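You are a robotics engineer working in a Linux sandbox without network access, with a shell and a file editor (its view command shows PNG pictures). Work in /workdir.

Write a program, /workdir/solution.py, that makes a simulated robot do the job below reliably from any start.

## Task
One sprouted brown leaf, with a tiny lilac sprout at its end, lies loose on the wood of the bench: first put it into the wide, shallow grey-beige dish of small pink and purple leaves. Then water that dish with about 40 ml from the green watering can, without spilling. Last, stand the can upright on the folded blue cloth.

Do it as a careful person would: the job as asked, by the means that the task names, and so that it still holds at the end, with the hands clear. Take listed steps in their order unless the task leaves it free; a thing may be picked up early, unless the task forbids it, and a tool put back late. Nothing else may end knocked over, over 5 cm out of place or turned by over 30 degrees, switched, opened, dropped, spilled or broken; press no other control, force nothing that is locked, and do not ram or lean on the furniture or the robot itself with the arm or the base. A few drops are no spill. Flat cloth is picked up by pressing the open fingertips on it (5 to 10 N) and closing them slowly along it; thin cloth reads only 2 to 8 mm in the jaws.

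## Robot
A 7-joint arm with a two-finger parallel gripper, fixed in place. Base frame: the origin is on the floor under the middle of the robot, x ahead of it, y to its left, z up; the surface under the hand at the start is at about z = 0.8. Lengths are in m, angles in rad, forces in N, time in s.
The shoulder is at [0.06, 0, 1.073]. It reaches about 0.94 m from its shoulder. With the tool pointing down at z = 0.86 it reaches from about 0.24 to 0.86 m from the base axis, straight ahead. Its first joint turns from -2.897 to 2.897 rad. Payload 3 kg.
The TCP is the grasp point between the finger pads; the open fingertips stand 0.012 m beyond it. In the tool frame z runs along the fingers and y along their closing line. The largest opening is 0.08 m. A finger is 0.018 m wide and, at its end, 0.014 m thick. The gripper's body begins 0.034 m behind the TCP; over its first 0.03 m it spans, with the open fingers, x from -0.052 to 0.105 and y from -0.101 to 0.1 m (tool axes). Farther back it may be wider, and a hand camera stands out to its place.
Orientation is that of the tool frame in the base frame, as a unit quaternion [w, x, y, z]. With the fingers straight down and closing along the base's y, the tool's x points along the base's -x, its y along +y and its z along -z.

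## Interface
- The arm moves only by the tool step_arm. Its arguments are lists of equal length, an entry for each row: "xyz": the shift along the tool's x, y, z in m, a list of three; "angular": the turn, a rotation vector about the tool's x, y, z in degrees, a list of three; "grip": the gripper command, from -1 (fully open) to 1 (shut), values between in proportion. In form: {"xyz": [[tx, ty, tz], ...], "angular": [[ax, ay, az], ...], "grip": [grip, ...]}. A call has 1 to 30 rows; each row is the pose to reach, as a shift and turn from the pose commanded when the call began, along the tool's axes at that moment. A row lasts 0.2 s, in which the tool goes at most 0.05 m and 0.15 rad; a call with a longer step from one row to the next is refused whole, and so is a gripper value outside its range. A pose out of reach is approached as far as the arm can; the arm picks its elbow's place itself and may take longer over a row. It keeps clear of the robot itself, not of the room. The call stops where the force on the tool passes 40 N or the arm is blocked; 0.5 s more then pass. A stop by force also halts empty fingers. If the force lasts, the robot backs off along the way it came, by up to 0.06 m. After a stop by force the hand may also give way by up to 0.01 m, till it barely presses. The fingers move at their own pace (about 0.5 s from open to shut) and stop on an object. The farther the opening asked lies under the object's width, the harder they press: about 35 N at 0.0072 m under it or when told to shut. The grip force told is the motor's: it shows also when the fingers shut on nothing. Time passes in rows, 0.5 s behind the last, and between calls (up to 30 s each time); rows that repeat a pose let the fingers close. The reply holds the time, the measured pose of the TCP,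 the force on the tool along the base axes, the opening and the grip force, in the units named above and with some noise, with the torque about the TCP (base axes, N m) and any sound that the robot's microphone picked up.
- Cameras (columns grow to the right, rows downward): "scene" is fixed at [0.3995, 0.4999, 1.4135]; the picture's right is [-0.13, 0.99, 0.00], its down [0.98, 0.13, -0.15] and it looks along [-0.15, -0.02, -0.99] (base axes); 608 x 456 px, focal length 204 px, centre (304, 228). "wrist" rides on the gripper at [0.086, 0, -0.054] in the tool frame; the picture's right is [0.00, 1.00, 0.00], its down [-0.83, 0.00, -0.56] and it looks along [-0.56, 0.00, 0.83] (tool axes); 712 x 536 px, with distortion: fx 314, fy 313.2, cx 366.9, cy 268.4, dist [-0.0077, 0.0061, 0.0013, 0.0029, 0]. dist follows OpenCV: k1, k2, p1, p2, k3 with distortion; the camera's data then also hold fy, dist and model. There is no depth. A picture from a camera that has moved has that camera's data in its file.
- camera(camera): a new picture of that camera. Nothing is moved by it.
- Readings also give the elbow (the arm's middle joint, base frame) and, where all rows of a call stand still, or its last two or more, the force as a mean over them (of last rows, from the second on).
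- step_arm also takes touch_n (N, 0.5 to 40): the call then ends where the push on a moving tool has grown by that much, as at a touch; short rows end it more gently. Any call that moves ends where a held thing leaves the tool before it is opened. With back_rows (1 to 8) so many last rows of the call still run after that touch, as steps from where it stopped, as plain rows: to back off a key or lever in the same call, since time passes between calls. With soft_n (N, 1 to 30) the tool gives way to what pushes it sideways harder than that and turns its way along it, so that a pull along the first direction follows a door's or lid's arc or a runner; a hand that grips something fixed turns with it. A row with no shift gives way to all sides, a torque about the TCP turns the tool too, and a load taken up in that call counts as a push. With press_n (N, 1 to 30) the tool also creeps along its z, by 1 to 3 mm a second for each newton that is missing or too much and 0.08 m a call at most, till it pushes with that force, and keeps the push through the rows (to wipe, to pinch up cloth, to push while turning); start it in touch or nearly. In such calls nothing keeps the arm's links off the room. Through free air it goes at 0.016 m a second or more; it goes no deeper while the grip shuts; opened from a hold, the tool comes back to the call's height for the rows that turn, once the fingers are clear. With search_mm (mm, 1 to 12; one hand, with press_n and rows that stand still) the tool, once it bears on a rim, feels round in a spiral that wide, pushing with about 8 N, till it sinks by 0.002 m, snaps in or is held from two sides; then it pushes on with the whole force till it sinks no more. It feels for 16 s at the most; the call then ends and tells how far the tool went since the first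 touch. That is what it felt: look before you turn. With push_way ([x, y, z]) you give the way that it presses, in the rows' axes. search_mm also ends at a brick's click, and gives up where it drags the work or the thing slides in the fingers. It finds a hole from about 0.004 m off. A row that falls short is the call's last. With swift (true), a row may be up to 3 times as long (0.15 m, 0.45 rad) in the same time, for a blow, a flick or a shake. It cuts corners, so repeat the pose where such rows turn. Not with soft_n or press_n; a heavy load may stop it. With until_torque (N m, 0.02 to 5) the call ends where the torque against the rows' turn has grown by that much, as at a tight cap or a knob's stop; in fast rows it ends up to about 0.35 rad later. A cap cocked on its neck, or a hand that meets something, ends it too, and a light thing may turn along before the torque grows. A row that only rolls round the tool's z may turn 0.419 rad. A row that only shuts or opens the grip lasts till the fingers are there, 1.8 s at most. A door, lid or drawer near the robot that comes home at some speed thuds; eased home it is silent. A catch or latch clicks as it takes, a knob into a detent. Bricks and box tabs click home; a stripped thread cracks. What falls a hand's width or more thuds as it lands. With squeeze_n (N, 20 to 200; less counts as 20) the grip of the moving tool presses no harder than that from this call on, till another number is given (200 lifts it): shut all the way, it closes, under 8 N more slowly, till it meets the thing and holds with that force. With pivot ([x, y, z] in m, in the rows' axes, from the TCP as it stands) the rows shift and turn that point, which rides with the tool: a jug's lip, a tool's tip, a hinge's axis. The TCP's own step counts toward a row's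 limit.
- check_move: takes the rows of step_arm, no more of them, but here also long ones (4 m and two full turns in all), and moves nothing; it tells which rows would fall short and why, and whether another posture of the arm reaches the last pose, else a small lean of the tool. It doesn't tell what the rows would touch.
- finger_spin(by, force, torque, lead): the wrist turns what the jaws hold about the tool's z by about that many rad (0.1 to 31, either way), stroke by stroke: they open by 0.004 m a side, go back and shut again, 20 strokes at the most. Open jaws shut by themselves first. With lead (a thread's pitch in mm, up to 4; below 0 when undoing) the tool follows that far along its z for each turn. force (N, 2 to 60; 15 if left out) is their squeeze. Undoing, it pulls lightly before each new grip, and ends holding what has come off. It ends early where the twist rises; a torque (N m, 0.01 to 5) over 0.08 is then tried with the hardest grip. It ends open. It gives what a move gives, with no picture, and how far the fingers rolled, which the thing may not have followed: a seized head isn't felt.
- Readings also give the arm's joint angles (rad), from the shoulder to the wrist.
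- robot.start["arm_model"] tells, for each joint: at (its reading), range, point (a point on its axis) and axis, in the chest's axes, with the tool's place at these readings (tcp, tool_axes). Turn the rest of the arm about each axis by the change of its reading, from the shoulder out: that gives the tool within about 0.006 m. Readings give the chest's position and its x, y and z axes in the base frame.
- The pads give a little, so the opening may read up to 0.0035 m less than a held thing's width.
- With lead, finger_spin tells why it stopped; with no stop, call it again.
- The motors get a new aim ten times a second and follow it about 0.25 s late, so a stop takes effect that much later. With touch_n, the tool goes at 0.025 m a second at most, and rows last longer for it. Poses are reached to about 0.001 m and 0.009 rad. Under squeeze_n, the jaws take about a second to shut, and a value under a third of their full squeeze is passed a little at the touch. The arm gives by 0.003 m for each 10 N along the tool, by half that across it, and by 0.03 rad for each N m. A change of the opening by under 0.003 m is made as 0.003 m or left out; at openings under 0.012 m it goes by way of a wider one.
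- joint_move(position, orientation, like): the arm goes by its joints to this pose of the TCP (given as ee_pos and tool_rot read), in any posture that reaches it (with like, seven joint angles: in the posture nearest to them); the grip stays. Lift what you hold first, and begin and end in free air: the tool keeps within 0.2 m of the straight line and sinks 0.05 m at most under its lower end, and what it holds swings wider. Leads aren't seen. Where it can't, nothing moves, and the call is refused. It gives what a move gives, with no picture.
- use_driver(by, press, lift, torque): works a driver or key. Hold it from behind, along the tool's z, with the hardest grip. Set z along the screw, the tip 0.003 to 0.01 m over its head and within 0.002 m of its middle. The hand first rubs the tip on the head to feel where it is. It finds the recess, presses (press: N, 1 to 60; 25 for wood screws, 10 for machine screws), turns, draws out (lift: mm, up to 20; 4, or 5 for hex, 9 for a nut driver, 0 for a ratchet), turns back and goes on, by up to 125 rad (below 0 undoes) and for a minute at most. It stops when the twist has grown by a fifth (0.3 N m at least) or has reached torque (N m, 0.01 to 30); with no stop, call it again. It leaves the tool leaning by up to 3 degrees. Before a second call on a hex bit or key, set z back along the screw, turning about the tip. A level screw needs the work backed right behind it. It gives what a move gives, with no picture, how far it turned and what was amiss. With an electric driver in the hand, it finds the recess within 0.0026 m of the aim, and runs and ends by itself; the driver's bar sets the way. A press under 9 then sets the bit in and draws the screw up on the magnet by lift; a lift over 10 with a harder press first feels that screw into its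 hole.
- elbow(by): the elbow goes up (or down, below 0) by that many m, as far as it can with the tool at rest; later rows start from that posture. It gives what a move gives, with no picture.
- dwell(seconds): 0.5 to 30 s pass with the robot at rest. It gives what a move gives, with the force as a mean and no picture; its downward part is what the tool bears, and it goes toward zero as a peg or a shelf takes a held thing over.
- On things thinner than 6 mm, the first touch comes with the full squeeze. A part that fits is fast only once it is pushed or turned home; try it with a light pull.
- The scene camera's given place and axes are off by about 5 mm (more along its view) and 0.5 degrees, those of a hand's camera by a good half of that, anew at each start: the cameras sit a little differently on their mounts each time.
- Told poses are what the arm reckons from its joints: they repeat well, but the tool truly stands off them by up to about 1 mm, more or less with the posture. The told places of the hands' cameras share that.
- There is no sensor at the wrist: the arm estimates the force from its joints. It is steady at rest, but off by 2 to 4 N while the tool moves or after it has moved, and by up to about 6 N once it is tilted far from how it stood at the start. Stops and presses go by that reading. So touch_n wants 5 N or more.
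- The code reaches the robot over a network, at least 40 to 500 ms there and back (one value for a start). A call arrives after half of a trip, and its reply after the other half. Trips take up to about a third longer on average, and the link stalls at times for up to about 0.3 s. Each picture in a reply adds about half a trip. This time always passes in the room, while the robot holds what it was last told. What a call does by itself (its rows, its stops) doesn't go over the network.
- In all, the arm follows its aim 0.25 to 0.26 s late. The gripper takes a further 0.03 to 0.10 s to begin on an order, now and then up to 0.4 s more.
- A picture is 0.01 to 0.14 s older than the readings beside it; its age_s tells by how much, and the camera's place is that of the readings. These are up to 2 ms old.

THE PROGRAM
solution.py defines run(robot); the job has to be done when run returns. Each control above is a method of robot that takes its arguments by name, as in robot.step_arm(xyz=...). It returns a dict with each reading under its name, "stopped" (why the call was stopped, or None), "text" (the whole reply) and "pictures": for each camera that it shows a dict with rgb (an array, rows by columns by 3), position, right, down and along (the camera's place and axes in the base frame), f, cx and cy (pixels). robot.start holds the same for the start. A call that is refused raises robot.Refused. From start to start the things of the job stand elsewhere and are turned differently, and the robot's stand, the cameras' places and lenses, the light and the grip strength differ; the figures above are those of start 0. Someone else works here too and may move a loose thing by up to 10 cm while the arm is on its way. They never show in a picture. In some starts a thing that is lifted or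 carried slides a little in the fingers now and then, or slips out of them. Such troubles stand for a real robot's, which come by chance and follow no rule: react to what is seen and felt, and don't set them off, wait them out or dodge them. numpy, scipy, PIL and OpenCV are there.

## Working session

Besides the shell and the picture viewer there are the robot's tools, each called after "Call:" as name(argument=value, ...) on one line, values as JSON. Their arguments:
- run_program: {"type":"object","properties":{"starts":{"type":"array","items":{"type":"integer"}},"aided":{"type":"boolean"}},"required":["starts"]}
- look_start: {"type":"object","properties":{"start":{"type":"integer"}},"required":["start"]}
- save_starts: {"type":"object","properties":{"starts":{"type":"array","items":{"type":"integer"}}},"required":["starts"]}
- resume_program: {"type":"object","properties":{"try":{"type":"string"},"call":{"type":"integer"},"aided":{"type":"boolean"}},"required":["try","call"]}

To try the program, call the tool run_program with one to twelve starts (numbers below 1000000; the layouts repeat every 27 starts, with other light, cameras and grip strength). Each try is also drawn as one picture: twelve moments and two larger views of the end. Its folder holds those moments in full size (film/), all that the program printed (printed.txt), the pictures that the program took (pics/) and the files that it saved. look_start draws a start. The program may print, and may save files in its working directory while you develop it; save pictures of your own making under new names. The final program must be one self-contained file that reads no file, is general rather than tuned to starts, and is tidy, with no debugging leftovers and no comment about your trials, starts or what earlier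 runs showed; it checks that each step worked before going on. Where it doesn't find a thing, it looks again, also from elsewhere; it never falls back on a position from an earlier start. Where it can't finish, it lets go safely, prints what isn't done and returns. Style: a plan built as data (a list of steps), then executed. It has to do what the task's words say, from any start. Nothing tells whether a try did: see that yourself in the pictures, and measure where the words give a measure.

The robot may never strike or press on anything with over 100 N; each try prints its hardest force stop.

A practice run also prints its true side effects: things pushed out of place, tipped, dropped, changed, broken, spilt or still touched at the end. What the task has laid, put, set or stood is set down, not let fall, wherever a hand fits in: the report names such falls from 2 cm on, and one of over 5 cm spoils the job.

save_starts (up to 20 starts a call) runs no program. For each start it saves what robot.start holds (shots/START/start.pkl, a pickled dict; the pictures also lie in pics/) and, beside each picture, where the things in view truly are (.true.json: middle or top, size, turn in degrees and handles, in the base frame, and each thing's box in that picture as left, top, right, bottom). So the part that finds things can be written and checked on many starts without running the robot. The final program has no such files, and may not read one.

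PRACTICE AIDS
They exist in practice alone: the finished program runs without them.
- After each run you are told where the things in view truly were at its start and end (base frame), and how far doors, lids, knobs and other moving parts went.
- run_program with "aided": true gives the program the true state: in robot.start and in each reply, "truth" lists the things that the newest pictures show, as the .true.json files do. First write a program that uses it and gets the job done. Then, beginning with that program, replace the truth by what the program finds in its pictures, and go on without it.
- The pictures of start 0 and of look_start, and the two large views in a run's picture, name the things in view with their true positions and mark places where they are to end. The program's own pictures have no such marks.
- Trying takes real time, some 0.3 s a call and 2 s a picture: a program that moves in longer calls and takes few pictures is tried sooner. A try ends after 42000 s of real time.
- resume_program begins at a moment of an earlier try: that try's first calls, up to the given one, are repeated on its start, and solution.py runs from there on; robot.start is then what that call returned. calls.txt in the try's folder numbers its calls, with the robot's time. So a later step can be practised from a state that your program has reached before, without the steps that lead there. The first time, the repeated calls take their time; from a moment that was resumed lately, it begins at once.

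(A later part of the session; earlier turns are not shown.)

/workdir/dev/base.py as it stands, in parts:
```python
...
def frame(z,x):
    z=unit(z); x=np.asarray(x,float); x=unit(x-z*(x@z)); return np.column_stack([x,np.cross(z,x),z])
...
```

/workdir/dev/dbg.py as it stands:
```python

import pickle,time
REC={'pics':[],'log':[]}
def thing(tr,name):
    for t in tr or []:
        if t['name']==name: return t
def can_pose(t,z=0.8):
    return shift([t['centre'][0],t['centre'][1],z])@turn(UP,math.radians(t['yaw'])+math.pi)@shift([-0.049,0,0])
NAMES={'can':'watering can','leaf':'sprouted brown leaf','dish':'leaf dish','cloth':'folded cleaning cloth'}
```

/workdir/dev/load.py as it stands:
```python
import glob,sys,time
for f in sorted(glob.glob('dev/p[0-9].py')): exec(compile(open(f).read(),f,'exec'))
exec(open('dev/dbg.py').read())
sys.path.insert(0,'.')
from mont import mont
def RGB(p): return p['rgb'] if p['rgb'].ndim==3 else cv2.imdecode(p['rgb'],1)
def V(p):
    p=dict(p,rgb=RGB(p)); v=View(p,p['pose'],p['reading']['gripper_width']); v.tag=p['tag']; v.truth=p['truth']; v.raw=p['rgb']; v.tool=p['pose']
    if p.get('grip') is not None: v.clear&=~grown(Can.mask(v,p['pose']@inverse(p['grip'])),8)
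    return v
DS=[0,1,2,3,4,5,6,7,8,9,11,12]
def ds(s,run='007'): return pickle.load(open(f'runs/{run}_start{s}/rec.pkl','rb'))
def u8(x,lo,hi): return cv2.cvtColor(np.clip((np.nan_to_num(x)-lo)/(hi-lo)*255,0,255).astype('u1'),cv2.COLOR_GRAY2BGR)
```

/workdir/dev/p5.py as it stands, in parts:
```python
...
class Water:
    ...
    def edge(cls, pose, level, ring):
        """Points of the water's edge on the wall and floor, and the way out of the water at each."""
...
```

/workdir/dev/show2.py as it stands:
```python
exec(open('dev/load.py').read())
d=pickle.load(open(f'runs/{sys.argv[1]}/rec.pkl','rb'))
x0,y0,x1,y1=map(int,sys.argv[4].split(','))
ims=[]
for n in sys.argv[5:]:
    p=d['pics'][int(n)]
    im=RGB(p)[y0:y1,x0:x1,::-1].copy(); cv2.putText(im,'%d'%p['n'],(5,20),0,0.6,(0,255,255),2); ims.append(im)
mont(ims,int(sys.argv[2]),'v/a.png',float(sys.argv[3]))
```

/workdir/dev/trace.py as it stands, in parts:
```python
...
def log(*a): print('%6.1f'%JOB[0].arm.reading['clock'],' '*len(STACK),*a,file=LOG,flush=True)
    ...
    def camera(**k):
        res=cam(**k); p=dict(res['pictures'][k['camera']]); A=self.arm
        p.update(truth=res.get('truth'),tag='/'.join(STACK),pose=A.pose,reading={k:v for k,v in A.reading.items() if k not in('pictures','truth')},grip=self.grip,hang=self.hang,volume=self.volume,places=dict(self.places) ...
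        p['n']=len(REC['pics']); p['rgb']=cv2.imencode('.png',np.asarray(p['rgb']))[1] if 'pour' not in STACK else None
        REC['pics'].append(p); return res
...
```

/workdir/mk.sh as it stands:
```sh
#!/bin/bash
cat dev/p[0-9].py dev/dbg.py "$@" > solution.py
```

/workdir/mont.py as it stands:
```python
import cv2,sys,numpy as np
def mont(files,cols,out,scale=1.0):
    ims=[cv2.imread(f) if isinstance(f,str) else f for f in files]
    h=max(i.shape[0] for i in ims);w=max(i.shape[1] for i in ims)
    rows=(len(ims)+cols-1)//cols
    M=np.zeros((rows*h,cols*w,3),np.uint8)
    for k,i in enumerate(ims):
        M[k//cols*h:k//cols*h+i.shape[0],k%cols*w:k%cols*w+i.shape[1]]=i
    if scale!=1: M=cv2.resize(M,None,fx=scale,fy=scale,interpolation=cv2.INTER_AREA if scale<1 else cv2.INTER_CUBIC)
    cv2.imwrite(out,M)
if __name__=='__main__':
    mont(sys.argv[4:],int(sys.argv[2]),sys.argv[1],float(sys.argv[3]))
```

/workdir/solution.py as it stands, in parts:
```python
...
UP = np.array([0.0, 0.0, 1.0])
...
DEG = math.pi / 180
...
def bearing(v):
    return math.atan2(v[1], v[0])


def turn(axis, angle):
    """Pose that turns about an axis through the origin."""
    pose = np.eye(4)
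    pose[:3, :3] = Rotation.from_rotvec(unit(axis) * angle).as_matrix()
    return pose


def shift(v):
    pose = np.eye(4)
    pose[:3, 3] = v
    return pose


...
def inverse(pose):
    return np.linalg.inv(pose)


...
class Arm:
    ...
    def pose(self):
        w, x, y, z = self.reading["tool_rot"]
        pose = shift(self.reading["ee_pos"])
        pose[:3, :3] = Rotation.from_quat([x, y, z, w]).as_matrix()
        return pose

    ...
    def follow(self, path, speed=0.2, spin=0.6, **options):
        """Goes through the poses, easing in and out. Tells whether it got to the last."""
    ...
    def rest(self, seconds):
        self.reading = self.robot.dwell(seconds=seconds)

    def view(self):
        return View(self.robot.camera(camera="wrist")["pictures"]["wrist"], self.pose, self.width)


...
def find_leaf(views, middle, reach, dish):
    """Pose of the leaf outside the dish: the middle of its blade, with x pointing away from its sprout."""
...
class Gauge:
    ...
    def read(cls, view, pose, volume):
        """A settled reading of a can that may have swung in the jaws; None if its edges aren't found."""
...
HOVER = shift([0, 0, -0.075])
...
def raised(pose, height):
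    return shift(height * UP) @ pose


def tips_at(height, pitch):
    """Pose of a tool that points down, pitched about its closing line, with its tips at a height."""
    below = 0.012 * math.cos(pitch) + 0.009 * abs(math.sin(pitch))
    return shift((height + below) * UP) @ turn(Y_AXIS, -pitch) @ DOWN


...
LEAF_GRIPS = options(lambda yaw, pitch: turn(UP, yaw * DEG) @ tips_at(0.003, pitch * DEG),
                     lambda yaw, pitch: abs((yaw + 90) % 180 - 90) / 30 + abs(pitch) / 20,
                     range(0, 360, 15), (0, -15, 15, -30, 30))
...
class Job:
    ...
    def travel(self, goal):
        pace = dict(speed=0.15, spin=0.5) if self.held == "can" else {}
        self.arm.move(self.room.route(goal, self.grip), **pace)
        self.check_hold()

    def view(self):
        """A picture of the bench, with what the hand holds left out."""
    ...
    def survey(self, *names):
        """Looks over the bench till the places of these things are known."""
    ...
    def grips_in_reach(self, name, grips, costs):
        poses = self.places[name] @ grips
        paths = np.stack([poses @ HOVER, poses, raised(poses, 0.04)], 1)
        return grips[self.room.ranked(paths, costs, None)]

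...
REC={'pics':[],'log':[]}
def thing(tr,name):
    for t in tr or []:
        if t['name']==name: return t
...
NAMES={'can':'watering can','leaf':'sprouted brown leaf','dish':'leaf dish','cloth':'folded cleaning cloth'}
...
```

```bash
cd /workdir
python - <<'EOF'
import glob,numpy as np
res={}
for f in glob.glob('/workdir/runs/*/calls.txt'):
    L=[l.split() for l in open(f)]; d=[float(b[1])-float(a[1]) for a,b in zip(L,L[1:]) if len(b)>3 and b[3]=='camera']
    if len(d)>4: res[int(f.split('start')[1].split('/')[0])]=round(float(np.mean(d)),2)
print(sorted(res.items(),key=lambda x:x[1]))
EOF
```

```text
[(8, 0.03), (18, 0.05), (9, 0.06), (16, 0.08), (17, 0.11), (12, 0.12), (11, 0.15), (5, 0.15), (19, 0.15), (0, 0.16), (25, 0.17), (23, 0.2), (2, 0.2), (3, 0.22), (1, 0.24), (10, 0.26), (26, 0.32), (13, 0.33), (6, 0.34), (4, 0.34), (7, 0.45)]
```

```bash
cd /workdir && cat > dev/e11.py <<'EOF'
def _run(robot):
    J=Job(robot); A=J.arm; out=[]
    def order(w,dz=0.0):
        A.grip=1-2*w/0.08
        A.reading=robot.step_arm(xyz=[[0,0,dz]],angular=[[0,0,0]],grip=[A.grip])
        return (A.reading['clock'],A.width*1000,A.squeeze,bool(A.reading['stopped']))
    def strip():
        r=robot.camera(camera='wrist'); REC['pics'][-1]['rgb']=None; p=r['pictures']['wrist']
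        return r['taken'],p.get('age_s'),np.asarray(p['rgb'])[370:420,250:490].copy()
    J.survey('dish','leaf','can'); home=J.places['leaf']; dish=J.places['dish']
    g=J.grips_in_reach('leaf',*LEAF_GRIPS)[0]; flip=0 if g[0,0]<0 else 180; J.travel(home@turn(UP,flip*DEG)@tips_at(0.0012,0)@HOVER); log('flip',flip)
    for k,ask in enumerate(np.repeat([31.5,31,30.5,30,29.5,29,28,27,26],3)):
        P=find_leaf([J.view()],A.pose[:3,3],0.2,dish); REC['pics'][-1]['rgb']=None
        if P is None: log('lost'); break
        dx=0.007; dyaw=12
        goal=P@shift([dx,0,0])@turn(UP,(dyaw+flip)*DEG)@tips_at(0.0012,0)
        A.follow([goal@shift([0,0,-0.03]),goal@shift([0,0,-0.003])],speed=0.08)
        t0=A.reading['clock']; first=order(ask/1000,0.003); pics=[strip() for _ in range(16)]
        A.rest(0.5); last=(A.reading['clock'],A.width*1000,A.squeeze,0); pics.append(strip())
        out.append((ask,t0,first,pics,last))
        order(0.08); A.follow([home@turn(UP,flip*DEG)@tips_at(0.0012,0)@HOVER])
    pickle.dump(out,open('out.pkl','wb'))
EOF
./mk.sh dev/trace.py dev/e11.py; python -c "import ast;ast.parse(open('solution.py').read())"
```

```text
(no output)
```

Call:
run_program(starts=[9], aided=true)

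```text
start 9: the program ran to its end; ended at 252 s after 625 calls; force stops 0; side effects: dish leaf broken; picture: runs/023_start9/film.png
truly, at the start (base frame, m): sprouted brown leaf middle [0.277, 0.524, 0.809], turned 52.0 degrees; leaf dish middle [0.244, 0.825, 0.819], turned 0.0 degrees; watering can middle [0.71, 0.611, 0.894], turned 150.0 degrees; folded cleaning cloth middle [0.325, 0.36, 0.81], turned 115.0 degrees; bare green leaf middle [0.265, 0.738, 0.821], turned 0.0 degrees; sprouted shrivelled leaf middle [0.227, 0.758, 0.823], turned 0.0 degrees; sprouted pink leaf middle [0.196, 0.754, 0.824], turned 0.0 degrees; bare shrivelled leaf middle [0.313, 0.765, 0.82], turned 3.0 degrees; sprouted purple leaf middle [0.268, 0.776, 0.823], turned 0.0 degrees
truly, at the end (base frame, m): sprouted brown leaf middle [0.296, 0.516, 0.809], turned 73.0 degrees; leaf dish middle [0.244, 0.825, 0.819], turned 0.0 degrees; watering can middle [0.71, 0.611, 0.894], turned 150.0 degrees; folded cleaning cloth middle [0.325, 0.36, 0.81], turned 115.0 degrees; callused leaf middle [-0.011, 0.567, 0.809], turned 0.0 degrees; callused leaf middle [-0.003, 0.596, 0.81], turned 0.0 degrees; callused leaf middle [-0.016, 0.624, 0.808], turned 0.0 degrees; wide clay saucer middle [-0.04, 0.595, 0.811], turned 0.0 degrees; callused leaf middle [-0.061, 0.566, 0.809], turned 0.0 degrees; callused leaf middle [-0.08, 0.596, 0.81], turned 0.0 degrees; jade cutting middle [0.6, 0.796, 0.897], turned 0.0 degrees; clay pot with the jade middle [0.6, 0.796, 0.847], turned 0.0 degrees; mint planter middle [0.441, 0.913, 0.87], turned 0.0 degrees; purple succulent middle [0.439, 0.913, 0.918], turned 0.0 degrees
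```

```bash
cd /workdir && cat > dev/o11.py <<'EOF'
import pickle,sys,numpy as np,cv2
o=pickle.load(open(f'runs/{sys.argv[1]}/out.pkl','rb'))
print(o[0][3][0][:2],o[0][1],o[0][2])
cv2.imwrite('v/a.png',cv2.resize(np.vstack([o[k][3][-1][2][...,::-1] for k in (0,10,20)]),None,fx=3,fy=3))
EOF
python dev/o11.py 023_start9
```

```text
('', 0.028) 14.8 (16.1, 31.4, 0.7, False)
```

View /workdir/v/a.png

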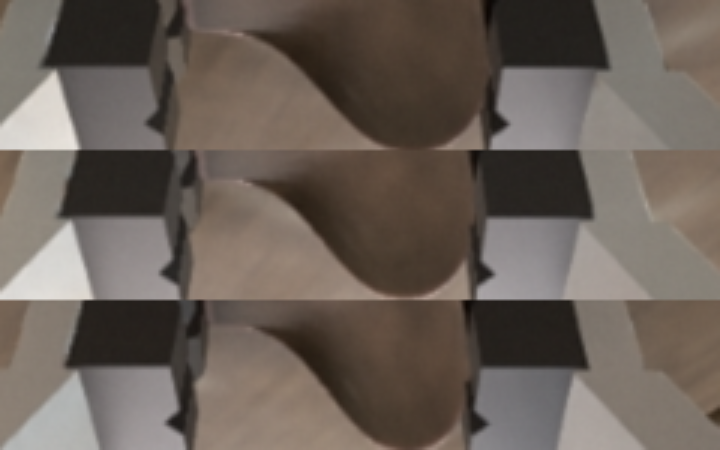

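```bash
cd /workdir && cat > dev/o11.py <<'EOF'
import pickle,sys,numpy as np,cv2
o=pickle.load(open(f'runs/{sys.argv[1]}/out.pkl','rb'))
def w(im):
    g=im[8:16].astype(float).mean((0,2)); t=60
    def e(g):
        for i in range(1,100):
            if g[i]<t<=g[i-1] and g[i:i+12].max()<t: return i-1+(g[i-1]-t)/(g[i-1]-g[i])
        return np.nan
    return len(g)-e(g)-e(g[::-1])
x=np.array([w(r[3][-1][2]) for r in o]); y=np.array([r[4][1] for r in o]); ok=np.isfinite(x); c=np.polyfit(x[ok],y[ok],1); print(c,np.std(np.polyval(c,x[ok])-y[ok]))
for ask,t0,f,pics,l in o:
    print('%.1f %.1fs %.1f:%.1f%s |'%(ask,f[0]-t0,f[1],f[2],'S'*f[3]),' '.join('%.1f'%np.polyval(c,w(p[2])) for p in pics[:16:2]),'| %.1fs %.1f:%.1f'%(l[0]-f[0]-.5,l[1],l[2]))
EOF
python dev/o11.py 023_start9
```

```text
[  0.27280132 -18.78869177] 0.14572432794644943
31.5 1.3s 31.4:0.7 | 31.3 31.3 31.3 31.2 31.2 31.2 31.2 31.2 | 2.0s 31.1:0.5
31.5 1.2s 29.6:2.7 | 29.7 32.6 32.7 32.7 32.7 32.6 32.7 32.7 | 2.0s 32.6:0.1
31.5 1.2s 31.1:0.5 | 31.1 31.2 31.1 31.2 31.2 31.1 31.2 31.1 | 2.0s 31.1:0.6
31.0 0.8s 31.1:1.9 | 30.9 30.6 30.7 30.6 30.7 30.6 30.6 30.7 | 1.9s 30.7:0.1
31.0 0.8s 30.7:0.6 | 30.7 30.7 30.8 30.8 30.8 30.8 30.8 30.7 | 2.1s 30.7:0.1
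31.0 0.8s 31.1:0.8 | 31.0 30.8 30.9 30.9 30.9 30.8 30.8 30.9 | 1.9s 31.1:0.6
30.5 1.2s 29.2:2.3 | 29.1 29.0 29.1 29.1 29.0 29.0 29.1 29.1 | 2.1s 29.2:1.9
30.5 1.2s 29.6:1.2S | 29.5 29.4 29.5 29.5 29.5 29.5 29.4 29.5 | 2.0s 29.6:1.7
30.5 1.3s 30.3:0.0S | 30.4 30.4 30.5 30.6 30.6 30.6 30.6 30.5 | 2.0s 30.3:0.4
30.0 1.3s 30.0:1.9 | 30.0 29.8 29.8 29.8 29.8 29.7 29.7 29.8 | 2.0s 30.0:1.0
30.0 1.2s 28.9:1.7 | 28.7 28.6 28.7 28.6 28.6 28.6 28.5 28.5 | 2.2s 28.5:1.9
30.0 0.7s 29.2:4.8 | 29.3 28.8 28.6 28.5 28.6 28.6 28.6 28.5 | 2.0s 28.5:1.5
29.5 1.3s 28.5:2.0 | 28.3 28.3 28.3 28.3 28.3 28.3 28.4 28.4 | 1.9s 28.1:2.1
29.5 1.3s 29.6:0.0S | 29.6 29.7 29.8 29.8 29.9 29.9 29.9 29.9 | 1.9s 30.0:0.7
29.5 1.3s 28.1:2.4S | 28.3 28.2 28.1 28.1 28.1 28.2 28.1 28.1 | 2.0s 28.1:1.7
29.0 0.8s 29.2:4.0 | 29.1 29.0 28.8 28.7 28.6 28.5 28.6 28.6 | 1.9s 28.5:1.1
29.0 1.5s 28.9:0.9S | 28.9 28.9 28.9 29.0 29.0 29.0 28.9 29.0 | 2.0s 28.9:0.5
29.0 1.3s 29.2:1.5 | 29.4 29.1 29.2 29.3 29.2 29.2 29.2 29.1 | 1.9s 29.2:1.1
28.0 0.7s 28.5:5.1 | 28.5 27.8 27.5 27.5 27.6 27.6 27.7 27.5 | 2.0s 27.8:1.3
28.0 1.5s 27.8:2.0S | 27.7 27.8 27.7 27.7 27.7 27.8 27.7 27.8 | 2.0s 27.8:2.2
28.0 1.4s 27.4:2.2S | 27.4 27.4 27.2 27.3 27.3 27.3 27.3 27.3 | 1.9s 27.4:2.1
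27.0 1.2s 27.4:2.3 | 27.3 27.2 27.2 27.2 27.2 27.1 27.3 27.2 | 2.0s 27.4:2.7
27.0 1.2s 27.4:2.9 | 27.4 27.3 27.3 27.3 27.3 27.3 27.3 27.3 | 2.0s 27.4:2.8
27.0 0.8s 27.4:9.4 | 27.4 24.8 24.3 27.3 27.3 27.6 26.8 24.0 | 1.9s 27.4:0.6
26.0 1.4s 26.3:0.1S | 26.3 26.3 26.5 26.6 25.5 25.9 26.0 25.9 | 1.9s 25.9:1.7
26.0 1.2s 26.3:1.6 | 26.1 26.2 26.0 26.1 26.1 26.1 26.0 26.1 | 2.0s 25.9:1.0
26.0 0.8s 26.6:3.3 | 26.8 26.4 26.4 26.3 26.2 26.3 26.3 26.2 | 2.2s 26.3:0.7
```

```bash
cd /workdir && cat >> dev/o11.py <<'EOF'
EOF
python - <<'EOF'
import sys; sys.argv=['x','023_start9']
src=open('/workdir/dev/o11.py').read().split('for ask,t0')[0]; exec(src)
for k in (1,23,24): print(o[k][0],' '.join('%.1f'%np.polyval(c,w(p[2])) for p in o[k][3]))
EOF
cat > dev/e12.py <<'EOF'
def _run(robot):
    J=Job(robot); A=J.arm; A.follow([A.pose@HOVER]); dish=shift([0.775,0.206,0.8])
    def order(w,**k):
        A.grip=1-2*w/0.08
        A.reading=robot.step_arm(xyz=[[0,0,0]],angular=[[0,0,0]],grip=[A.grip],**k); s='S'*bool(A.reading['stopped']); a='%.1f:%.1f%s'%(A.width*1000,A.squeeze,s); A.rest(1.0)
        return '%.1f>%s,%.1f:%.1f'%(w*1000,a,A.width*1000,A.squeeze)
    for dyaw in (13,0):
        P=find_leaf([J.view()],A.pose[:3,3],0.2,dish)
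        goal=P@shift([-0.004,0.003,0])@turn(UP,(dyaw-90)*DEG)@tips_at(0.0015,0)
        A.follow([goal@HOVER]); A.follow([goal@shift([0,0,-0.03]),goal],speed=0.08); J.view()
        for w in np.arange(0.060,0.040,-0.0015):
            order(0.07); log(order(w))
            if A.squeeze>3: break
        J.view(); Q=A.pose; A.follow([raised(Q,0.03)],speed=0.05); A.rest(2); log('lifted',A.width,A.squeeze); J.view(); log(thing(REC['pics'][-1]['truth'],NAMES['leaf']))
        A.follow([Q],speed=0.05); order(0.08); A.follow([P@tips_at(0.0015,0)@HOVER])
EOF
./mk.sh dev/trace.py dev/e12.py; python -c "import ast;ast.parse(open('solution.py').read())"
```

```text
[  0.27280132 -18.78869177] 0.14572432794644943
31.5 29.7 29.5 32.6 32.6 32.7 32.6 32.7 32.6 32.7 32.6 32.6 32.6 32.7 32.6 32.7 32.6 32.7
27.0 27.4 26.8 24.8 23.5 24.3 27.3 27.3 27.5 27.3 27.4 27.6 27.2 26.8 26.5 24.0 22.9 27.3
26.0 26.3 26.3 26.3 26.4 26.5 26.7 26.6 25.8 25.5 25.8 25.9 26.0 26.0 25.9 25.9 26.0 26.0
```

Call:
resume_program(try="013_start11", call=24, aided=true)

```text
start 11: the program ran to its end; ended at 195 s after 105 calls; force stops 0; side effects: none; picture: runs/024_start11/film.png
truly, at the start (base frame, m): sprouted brown leaf middle [0.471, 0.193, 0.809], turned -118.0 degrees; leaf dish middle [0.775, 0.206, 0.819], turned -90.0 degrees; watering can middle [0.575, -0.204, 0.894], turned -86.0 degrees; folded cleaning cloth middle [0.304, 0.36, 0.81], turned 78.0 degrees; jade cutting middle [0.746, -0.15, 0.897], turned -90.0 degrees; clay pot with the jade middle [0.746, -0.15, 0.847], turned -90.0 degrees; tub of potting mix middle [0.53, -0.56, 0.831], turned -90.0 degrees
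truly, at the end (base frame, m): sprouted brown leaf middle [0.469, 0.199, 0.809], turned -109.0 degrees; leaf dish middle [0.775, 0.206, 0.819], turned -90.0 degrees; watering can middle [0.575, -0.204, 0.894], turned -86.0 degrees; folded cleaning cloth middle [0.304, 0.36, 0.81], turned 78.0 degrees; bare green leaf middle [0.688, 0.185, 0.821], turned -90.0 degrees; sprouted shrivelled leaf middle [0.708, 0.223, 0.823], turned -90.0 degrees; sprouted pink leaf middle [0.704, 0.254, 0.824], turned -90.0 degrees; sprouted purple leaf middle [0.726, 0.182, 0.823], turned -90.0 degrees; callused leaf middle [0.517, 0.461, 0.809], turned -90.0 degrees; callused leaf middle [0.546, 0.453, 0.81], turned -90.0 degrees; sprouted pink leaf middle [0.748, 0.236, 0.824], turned -90.0 degrees; bare green leaf middle [0.744, 0.273, 0.821], turned -90.0 degrees; sprouted purple leaf middle [0.752, 0.153, 0.823], turned -90.0 degrees; callused leaf middle [0.574, 0.466, 0.808], turned -90.0 degrees; sprouted pink leaf middle [0.766, 0.191, 0.824], turned -90.0 degrees; wide clay saucer middle [0.545, 0.49, 0.811], turned -90.0 degrees
```

```bash
cd /workdir && cut -c1-160 runs/024_start11/log.txt; python dev/show2.py 024_start11 3 1.2 200,250,540,480 1 2 3 5 6 7
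```

```text
  52.4  60.0>59.8:0.0,59.8:0.0
  57.5  58.5>58.8:0.0,58.8:0.0
  62.5  57.0>56.7:0.1,56.7:0.0
  72.5  55.5>55.9:0.2,55.9:0.3
  77.8  54.0>54.1:0.8,54.1:0.7
  83.3  52.5>52.3:1.1S,52.3:1.2
  88.9  51.0>49.9:1.8S,49.9:1.5
  94.7  49.5>49.7:1.8S,49.7:2.2
 100.0  48.0>48.6:3.2,48.6:2.8
 105.2  46.5>47.6:3.6,47.6:3.2
 110.3  lifted 0.0476 3.4
 110.3  {'name': 'sprouted brown leaf', 'centre': [0.469, 0.198, 0.839], 'size': [0.048, 0.045, 0.021], 'yaw': -108.0, 'tilt': 42, 'foot_top_z': [0.81, 0.868]}
 132.2  60.0>60.1:0.0,60.1:0.2
 137.3  58.5>58.0:0.1,58.0:0.1
 142.4  57.0>56.9:0.0,56.9:0.0
 147.7  55.5>55.9:0.1,55.9:0.0
 153.0  54.0>54.1:0.7,54.1:0.5
 158.5  52.5>52.3:1.4S,52.3:1.0
 164.1  51.0>48.6:3.1S,51.0:0.9
 169.8  49.5>49.9:1.3S,49.9:1.6
 175.1  48.0>48.6:2.5,48.6:3.0
 180.4  46.5>47.6:3.0,47.6:3.2
 185.4  lifted 0.0476 3.2
 185.4  {'name': 'sprouted brown leaf', 'centre': [0.47, 0.198, 0.838], 'size': [0.048, 0.045, 0.021], 'yaw': -109.0, 'tilt': 42, 'foot_top_z': [0.809, 0.868]}
```

View /workdir/v/a.png

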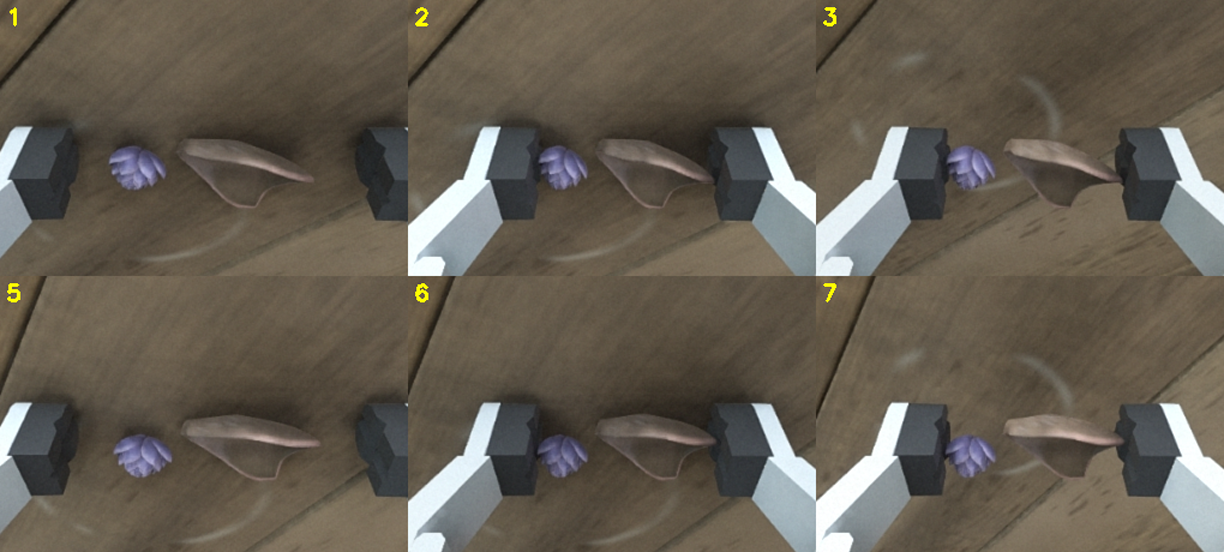

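```bash
cd /workdir
cat > dev/e8.py <<'EOF'
def _run(robot):
    J=Job(robot); A=J.arm; rng=np.random.default_rng(int(1e4*abs(A.pose[0,3]))); out=[]
    def order(w):
        t=A.reading['clock']; A.grip=1-2*w/0.08
        A.reading=robot.step_arm(xyz=[[0,0,0]],angular=[[0,0,0]],grip=[A.grip])
        return (A.reading['clock']-t,A.width*1000,A.squeeze,bool(A.reading['stopped']))
    def wait(t=0.5):
        A.rest(t); return (0,A.width*1000,A.squeeze,0)
    J.survey('dish','leaf','can'); home=J.places['leaf']; dish=J.places['dish']
    gs=np.array([turn(UP,(13+s)*DEG)@tips_at(0.0015,0) for s in (90,-90)])
    g=J.grips_in_reach('leaf',gs,np.zeros(2))[0]; side=90 if np.allclose(g,gs[0]) else -90; J.travel(home@g@HOVER); log('flip',side)
    for k in range(N):
        P=find_leaf([J.view()],A.pose[:3,3],0.2,dish); t=thing(REC['pics'][-1]['truth'],NAMES['leaf']); REC['pics'][-1]['rgb']=None
        if P is None or t['centre'][2]>0.83: log('lost'); break
        T=shift([*t['centre'][:2],0.8])@turn(UP,(t['yaw']+139)*DEG); seen=inverse(T)@P
        dy=rng.uniform(-0.003,0.003); dyaw=rng.uniform(2,18)
        G=shift([-0.004,0.003+dy,0])@turn(UP,(dyaw+side)*DEG)@tips_at(0.0015,0); goal=P@G
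        A.follow([goal@shift([0,0,-0.03]),goal],speed=0.08)
        seq=[order(0.0515),wait(),wait()]
        Q=A.pose; ok=A.follow([raised(Q,0.015)],speed=0.05); seq.append((0,A.width*1000,A.squeeze,not ok))
        out.append((dy*1000,dyaw,t['tilt'],(*seen[:2,3]*1000,bearing(seen[:3,0])/DEG),0,seq))
        A.follow([home@G],speed=0.08)
        order(0.08); A.follow([home@g@HOVER])
    pickle.dump(out,open('out.pkl','wb'))
N=70
EOF
cat > dev/o8.py <<'EOF'
import pickle,sys,numpy as np
np.set_printoptions(precision=1,suppress=True)
for r in sys.argv[1:]:
    o=pickle.load(open(f'runs/{r}/out.pkl','rb')); W=np.array([[s[1] for s in x[5]] for x in o]); F=np.array([[s[2] for s in x[5]] for x in o]); S=np.array([x[3] for x in o])
    print(r,len(o),'median',np.median(W,0),np.median(F,0),'min',W.min(0),F.min(0),'stops',np.sum([[s[3] for s in x[5]] for x in o],0),'seen',S.mean(0),S.std(0),[l for l in open(f'runs/{r}/log.txt') if 'flip' in l or 'lost' in l]); n=0
    for k,(dx,dy,t,z,t2,seq) in enumerate(o):
        if W[k].min()<47.5 or F[k,2:].min()<0.7 or F[k].max()>9:
            n+=1
            if n<12: print('  ',k,'%.0f %.0f t%d'%(dx,dy,t),' '.join('%.1f:%.1f%s'%(w,f,'S'*s) for d,w,f,s in seq))
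EOF
./mk.sh dev/trace.py dev/e8.py; python -c "import ast;ast.parse(open('solution.py').read())"
```

```text
(no output)
```

Call:
run_program(starts=[6,13,9], aided=true)

```text
start 6: the program ran to its end; ended at 896 s after 633 calls; force stops 0; side effects: none; picture: runs/025_start6/film.png
truly, at the start (base frame, m): sprouted brown leaf middle [0.242, 0.544, 0.809], turned 75.0 degrees; leaf dish middle [0.244, 0.825, 0.819], turned 0.0 degrees; watering can middle [0.606, 0.521, 0.894], turned -63.0 degrees; folded cleaning cloth middle [0.233, 0.342, 0.81], turned -33.0 degrees
truly, at the end (base frame, m): sprouted brown leaf middle [0.243, 0.541, 0.809], turned 76.0 degrees; leaf dish middle [0.244, 0.825, 0.819], turned 0.0 degrees; watering can middle [0.606, 0.521, 0.894], turned -63.0 degrees; folded cleaning cloth middle [0.233, 0.342, 0.81], turned -33.0 degrees; bare green leaf middle [0.265, 0.738, 0.821], turned 0.0 degrees; sprouted shrivelled leaf middle [0.227, 0.758, 0.823], turned 0.0 degrees; sprouted pink leaf middle [0.196, 0.754, 0.824], turned 0.0 degrees; sprouted purple leaf middle [0.268, 0.776, 0.823], turned 0.0 degrees; callused leaf middle [-0.003, 0.596, 0.81], turned 0.0 degrees; callused leaf middle [-0.011, 0.567, 0.809], turned 0.0 degrees; sprouted pink leaf middle [0.214, 0.798, 0.824], turned 0.0 degrees; bare green leaf middle [0.177, 0.794, 0.821], turned 0.0 degrees; sprouted purple leaf middle [0.297, 0.802, 0.823], turned 0.0 degrees; callused leaf middle [-0.016, 0.624, 0.808], turned 0.0 degrees; sprouted pink leaf middle [0.258, 0.816, 0.824], turned 0.0 degrees; bare green leaf middle [0.171, 0.819, 0.821], turned 0.0 degrees

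start 13: the program ran to its end; ended at 892 s after 635 calls; force stops 0; side effects: none; picture: runs/025_start13/film.png
truly, at the start (base frame, m): sprouted brown leaf middle [0.327, 0.516, 0.809], turned -143.0 degrees; leaf dish middle [0.294, 0.825, 0.819], turned 0.0 degrees; watering can middle [0.674, 0.529, 0.894], turned 180.0 degrees; folded cleaning cloth middle [0.168, 0.327, 0.81], turned -128.0 degrees; callused leaf middle [-0.011, 0.566, 0.809], turned 0.0 degrees; callused leaf middle [-0.03, 0.596, 0.81], turned 0.0 degrees; callused leaf middle [0.039, 0.567, 0.809], turned 0.0 degrees; wide clay saucer middle [0.01, 0.595, 0.811], turned 0.0 degrees; callused leaf middle [0.047, 0.596, 0.81], turned 0.0 degrees; callused leaf middle [0.034, 0.624, 0.808], turned 0.0 degrees; leaf brush middle [-0.21, 0.57, 0.805], turned 20.0 degrees; bare long green leaf middle [-0.02, 0.759, 0.873], turned 0.0 degrees; sprouted long green leaf middle [-0.038, 0.768, 0.875], turned 0.0 degrees; sprouted yellowed leaf middle [0.001, 0.768, 0.874], turned 0.0 degrees; sprouted shrivelled leaf middle [-0.058, 0.776, 0.873], turned 1.0 degrees; sprouted long green leaf middle [0.024, 0.772, 0.874], turned 0.0 degrees
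truly, at the end (base frame, m): sprouted brown leaf middle [0.328, 0.518, 0.809], turned -143.0 degrees; leaf dish middle [0.294, 0.825, 0.819], turned 0.0 degrees; watering can middle [0.674, 0.529, 0.894], turned 180.0 degrees; folded cleaning cloth middle [0.168, 0.327, 0.81], turned -128.0 degrees; bare green leaf middle [0.315, 0.738, 0.821], turned 0.0 degrees; sprouted shrivelled leaf middle [0.277, 0.758, 0.823], turned 0.0 degrees; bare shrivelled leaf middle [0.363, 0.765, 0.82], turned 3.0 degrees; sprouted pink leaf middle [0.246, 0.754, 0.824], turned 0.0 degrees; sprouted purple leaf middle [0.318, 0.776, 0.823], turned 0.0 degrees; sprouted purple leaf middle [0.347, 0.802, 0.823], turned 0.0 degrees; sprouted pink leaf middle [0.264, 0.798, 0.824], turned 0.0 degrees; callused leaf middle [0.039, 0.567, 0.809], turned 0.0 degrees; callused leaf middle [0.047, 0.596, 0.81], turned 0.0 degrees; bare green leaf middle [0.227, 0.794, 0.821], turned 0.0 degrees; sprouted pink leaf middle [0.308, 0.816, 0.824], turned 0.0 degrees; sprouted pink leaf middle [0.372, 0.816, 0.823], turned 0.0 degrees

start 9: the program ran to its end; ended at 772 s after 636 calls; force stops 0; side effects: none; picture: runs/025_start9/film.png
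truly, at the start (base frame, m): sprouted brown leaf middle [0.277, 0.524, 0.809], turned 52.0 degrees; leaf dish middle [0.244, 0.825, 0.819], turned 0.0 degrees; watering can middle [0.71, 0.611, 0.894], turned 150.0 degrees; folded cleaning cloth middle [0.325, 0.36, 0.81], turned 115.0 degrees; bare green leaf middle [0.265, 0.738, 0.821], turned 0.0 degrees; sprouted shrivelled leaf middle [0.227, 0.758, 0.823], turned 0.0 degrees; sprouted pink leaf middle [0.196, 0.754, 0.824], turned 0.0 degrees; bare shrivelled leaf middle [0.313, 0.765, 0.82], turned 3.0 degrees; sprouted purple leaf middle [0.268, 0.776, 0.823], turned 0.0 degrees
truly, at the end (base frame, m): sprouted brown leaf middle [0.25, 0.524, 0.809], turned 30.0 degrees; leaf dish middle [0.244, 0.825, 0.819], turned 0.0 degrees; watering can middle [0.71, 0.611, 0.894], turned 150.0 degrees; folded cleaning cloth middle [0.325, 0.36, 0.81], turned 115.0 degrees; bare green leaf middle [0.265, 0.738, 0.821], turned 0.0 degrees; sprouted shrivelled leaf middle [0.227, 0.758, 0.823], turned 0.0 degrees; sprouted pink leaf middle [0.196, 0.754, 0.824], turned 0.0 degrees; bare shrivelled leaf middle [0.313, 0.765, 0.82], turned 3.0 degrees; sprouted purple leaf middle [0.268, 0.776, 0.823], turned 0.0 degrees; sprouted purple leaf middle [0.297, 0.802, 0.823], turned 0.0 degrees; sprouted pink leaf middle [0.214, 0.798, 0.824], turned 0.0 degrees; bare green leaf middle [0.177, 0.794, 0.821], turned 0.0 degrees; sprouted pink leaf middle [0.258, 0.816, 0.824], turned 0.0 degrees; sprouted pink leaf middle [0.322, 0.816, 0.823], turned 0.0 degrees; callused leaf middle [-0.016, 0.624, 0.808], turned 0.0 degrees; bare green leaf middle [0.171, 0.819, 0.821], turned 0.0 degrees
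```

```bash
cd /workdir; python dev/o8.py 025_start6 025_start13 025_start9
```

```text
025_start6 70 median [51.5 51.5 51.5 51.5] [1.1 0.9 0.9 0.9] min [49.9 49.9 49.9 49.9] [0. 0. 0. 0.] stops [31  0  0 12] seen [ 3.1  3.3 11.8] [0.5 0.7 1.2] ['  10.5  flip -90\n']
   0 3 8 t42 51.9:0.1 51.9:0.0 51.9:0.0 51.9:0.0
   1 3 14 t42 51.9:0.0 51.9:0.1 51.9:0.0 51.9:0.0
   2 2 16 t42 51.9:0.0 51.9:0.1 51.9:0.1 51.9:0.1
   4 1 17 t42 51.9:0.1 51.9:0.0 51.9:0.0 51.9:0.1
   5 -1 11 t42 51.1:1.2S 51.1:1.1 51.1:0.6 51.1:0.9
   7 -1 16 t42 51.9:0.0 51.9:0.1 51.9:0.0 51.9:0.1
   8 -1 14 t42 51.9:0.1S 51.9:0.6 51.9:0.5 51.9:0.7
   11 -2 13 t42 51.5:0.0S 51.5:0.7 51.5:0.7 51.5:0.5
   13 -2 11 t42 52.3:1.3 51.9:1.0 51.9:0.3 51.9:0.5
   14 -1 10 t42 51.5:0.8S 51.5:0.9 51.5:1.0 51.5:0.3
   19 -3 17 t42 51.9:0.0 51.9:0.1 51.9:0.0 51.9:0.0
025_start13 70 median [50.9 50.9 50.9 50.9] [1.6 1.4 1.4 1.5] min [50.1 50.1 50.1 50.1] [0.4 0.4 0.4 0. ] stops [59  0  0  3] seen [ 4.1 -4.5 -6.4] [0.3 0.4 0.6] ['  13.3  flip 90\n']
   16 -1 2 t42 51.3:0.6S 51.3:0.7 51.2:1.2 51.2:0.5
   17 2 2 t42 51.2:0.4S 51.2:1.1 51.2:1.0 51.2:0.6
   18 1 3 t42 51.3:1.1S 51.3:0.9 51.3:0.5 51.3:0.4
   20 -2 6 t42 50.3:0.4 50.1:0.4 50.1:0.4 50.1:0.0
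025_start9 70 median [51.8 51.8 51.8 51.8] [0.1 0.1 0.1 0.1] min [48.8 50.  50.  50. ] [0. 0. 0. 0.] stops [12  0  0  0] seen [0.8 7.5 9.7] [1.2 3.7 4.4] ['  12.8  flip -90\n']
   0 -1 15 t42 52.2:0.0 52.2:0.0 52.2:0.1 52.2:0.1
   1 1 10 t42 52.2:0.1 52.2:0.1 52.2:0.0 52.2:0.1
   2 -2 8 t42 52.2:0.0 52.2:0.0 52.2:0.1 52.2:0.0
   3 2 18 t42 52.2:0.1 52.2:0.0 52.2:0.1 52.2:0.1
   4 2 4 t42 52.2:0.1 52.2:0.0 52.2:0.1 52.2:0.0
   5 0 9 t42 50.0:0.1 50.0:0.1 50.0:0.1 50.0:0.1
   6 1 18 t42 52.2:0.0 52.2:0.0 52.2:0.1 52.2:0.0
   7 0 15 t42 52.2:0.2 52.2:0.1 52.2:0.0 52.2:0.0
   9 2 9 t42 51.4:0.1 51.4:0.0 51.4:0.0 51.4:0.0
   10 -3 10 t42 51.4:0.0S 51.8:1.1 51.8:0.6 51.8:1.0
   11 3 18 t42 51.8:0.1 51.8:0.1 51.8:0.1 51.8:0.0
```

```bash
cd /workdir
python - <<'EOF'
exec(open('dev/load.py').read())
rows=[]
for s in (6,13,9):
    for dy,dyaw,t,seen,_,seq in pickle.load(open(f'runs/025_start{s}/out.pkl','rb')):
        G=shift([seen[0]/1000,seen[1]/1000,0])@turn(UP,seen[2]*DEG)@shift([-0.004,0.003+dy/1000,0])@turn(UP,dyaw*DEG)
        a=bearing(G[:3,0]); x,y=G[:2,3]*1000
        rows.append((y+(-27-x)*math.tan(a),y+(27-x)*math.tan(a),np.mean([q[2] for q in seq[1:]]),s))
R=np.array(rows)
print('rows: y of closing line at the tip end; cols: at the sprout end; entries held/all')
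cs=np.arange(-12,9,3); print('     ',' '.join('%6d'%c for c in cs))
for r in range(-6,33,3):
    print('%5d'%r,' '.join('%6s'%(lambda m:'%d/%d'%((R[m,2]>0.5).sum(),m.sum()) if m.any() else '.')((abs(R[:,0]-c)<1.5)&(abs(R[:,1]-r)<1.5)) for c in cs))
d=ds(9,'025'); print(len(d['pics']),len(glob.glob('runs/025_start9/pics/*wrist.png')),sorted(glob.glob('runs/025_start9/pics/*wrist.png'))[:3])
EOF
```

```text
rows: y of closing line at the tip end; cols: at the sprout end; entries held/all
         -12     -9     -6     -3      0      3      6
   -6      .    1/1      .    2/2      .      .      .
   -3      .      .      .    7/8    5/5    1/1      .
    0      .    1/1    7/7    3/3    8/8    4/4      .
    3      .    1/1    7/7    7/7    6/6    1/1      .
    6      .      .    3/3    5/5    2/2      .      .
    9      .      .    1/1    1/1      .      .      .
   12      .    1/1    3/3    5/5    2/2    1/1      .
   15      .    2/2  12/12    1/1    9/9    2/2      .
   18      .    4/7    7/9    2/2    5/5    1/2    1/2
   21    0/1    0/2    0/4    0/3    0/8    0/6    0/6
   24      .    0/2    0/3    0/6    0/4    0/6    0/3
   27      .      .      .    0/2    0/2    0/5      .
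   30      .      .      .      .    0/2    0/3    0/1
72 73 ['runs/025_start9/pics/000_wrist.png', 'runs/025_start9/pics/002_wrist.png', 'runs/025_start9/pics/005_wrist.png']
```

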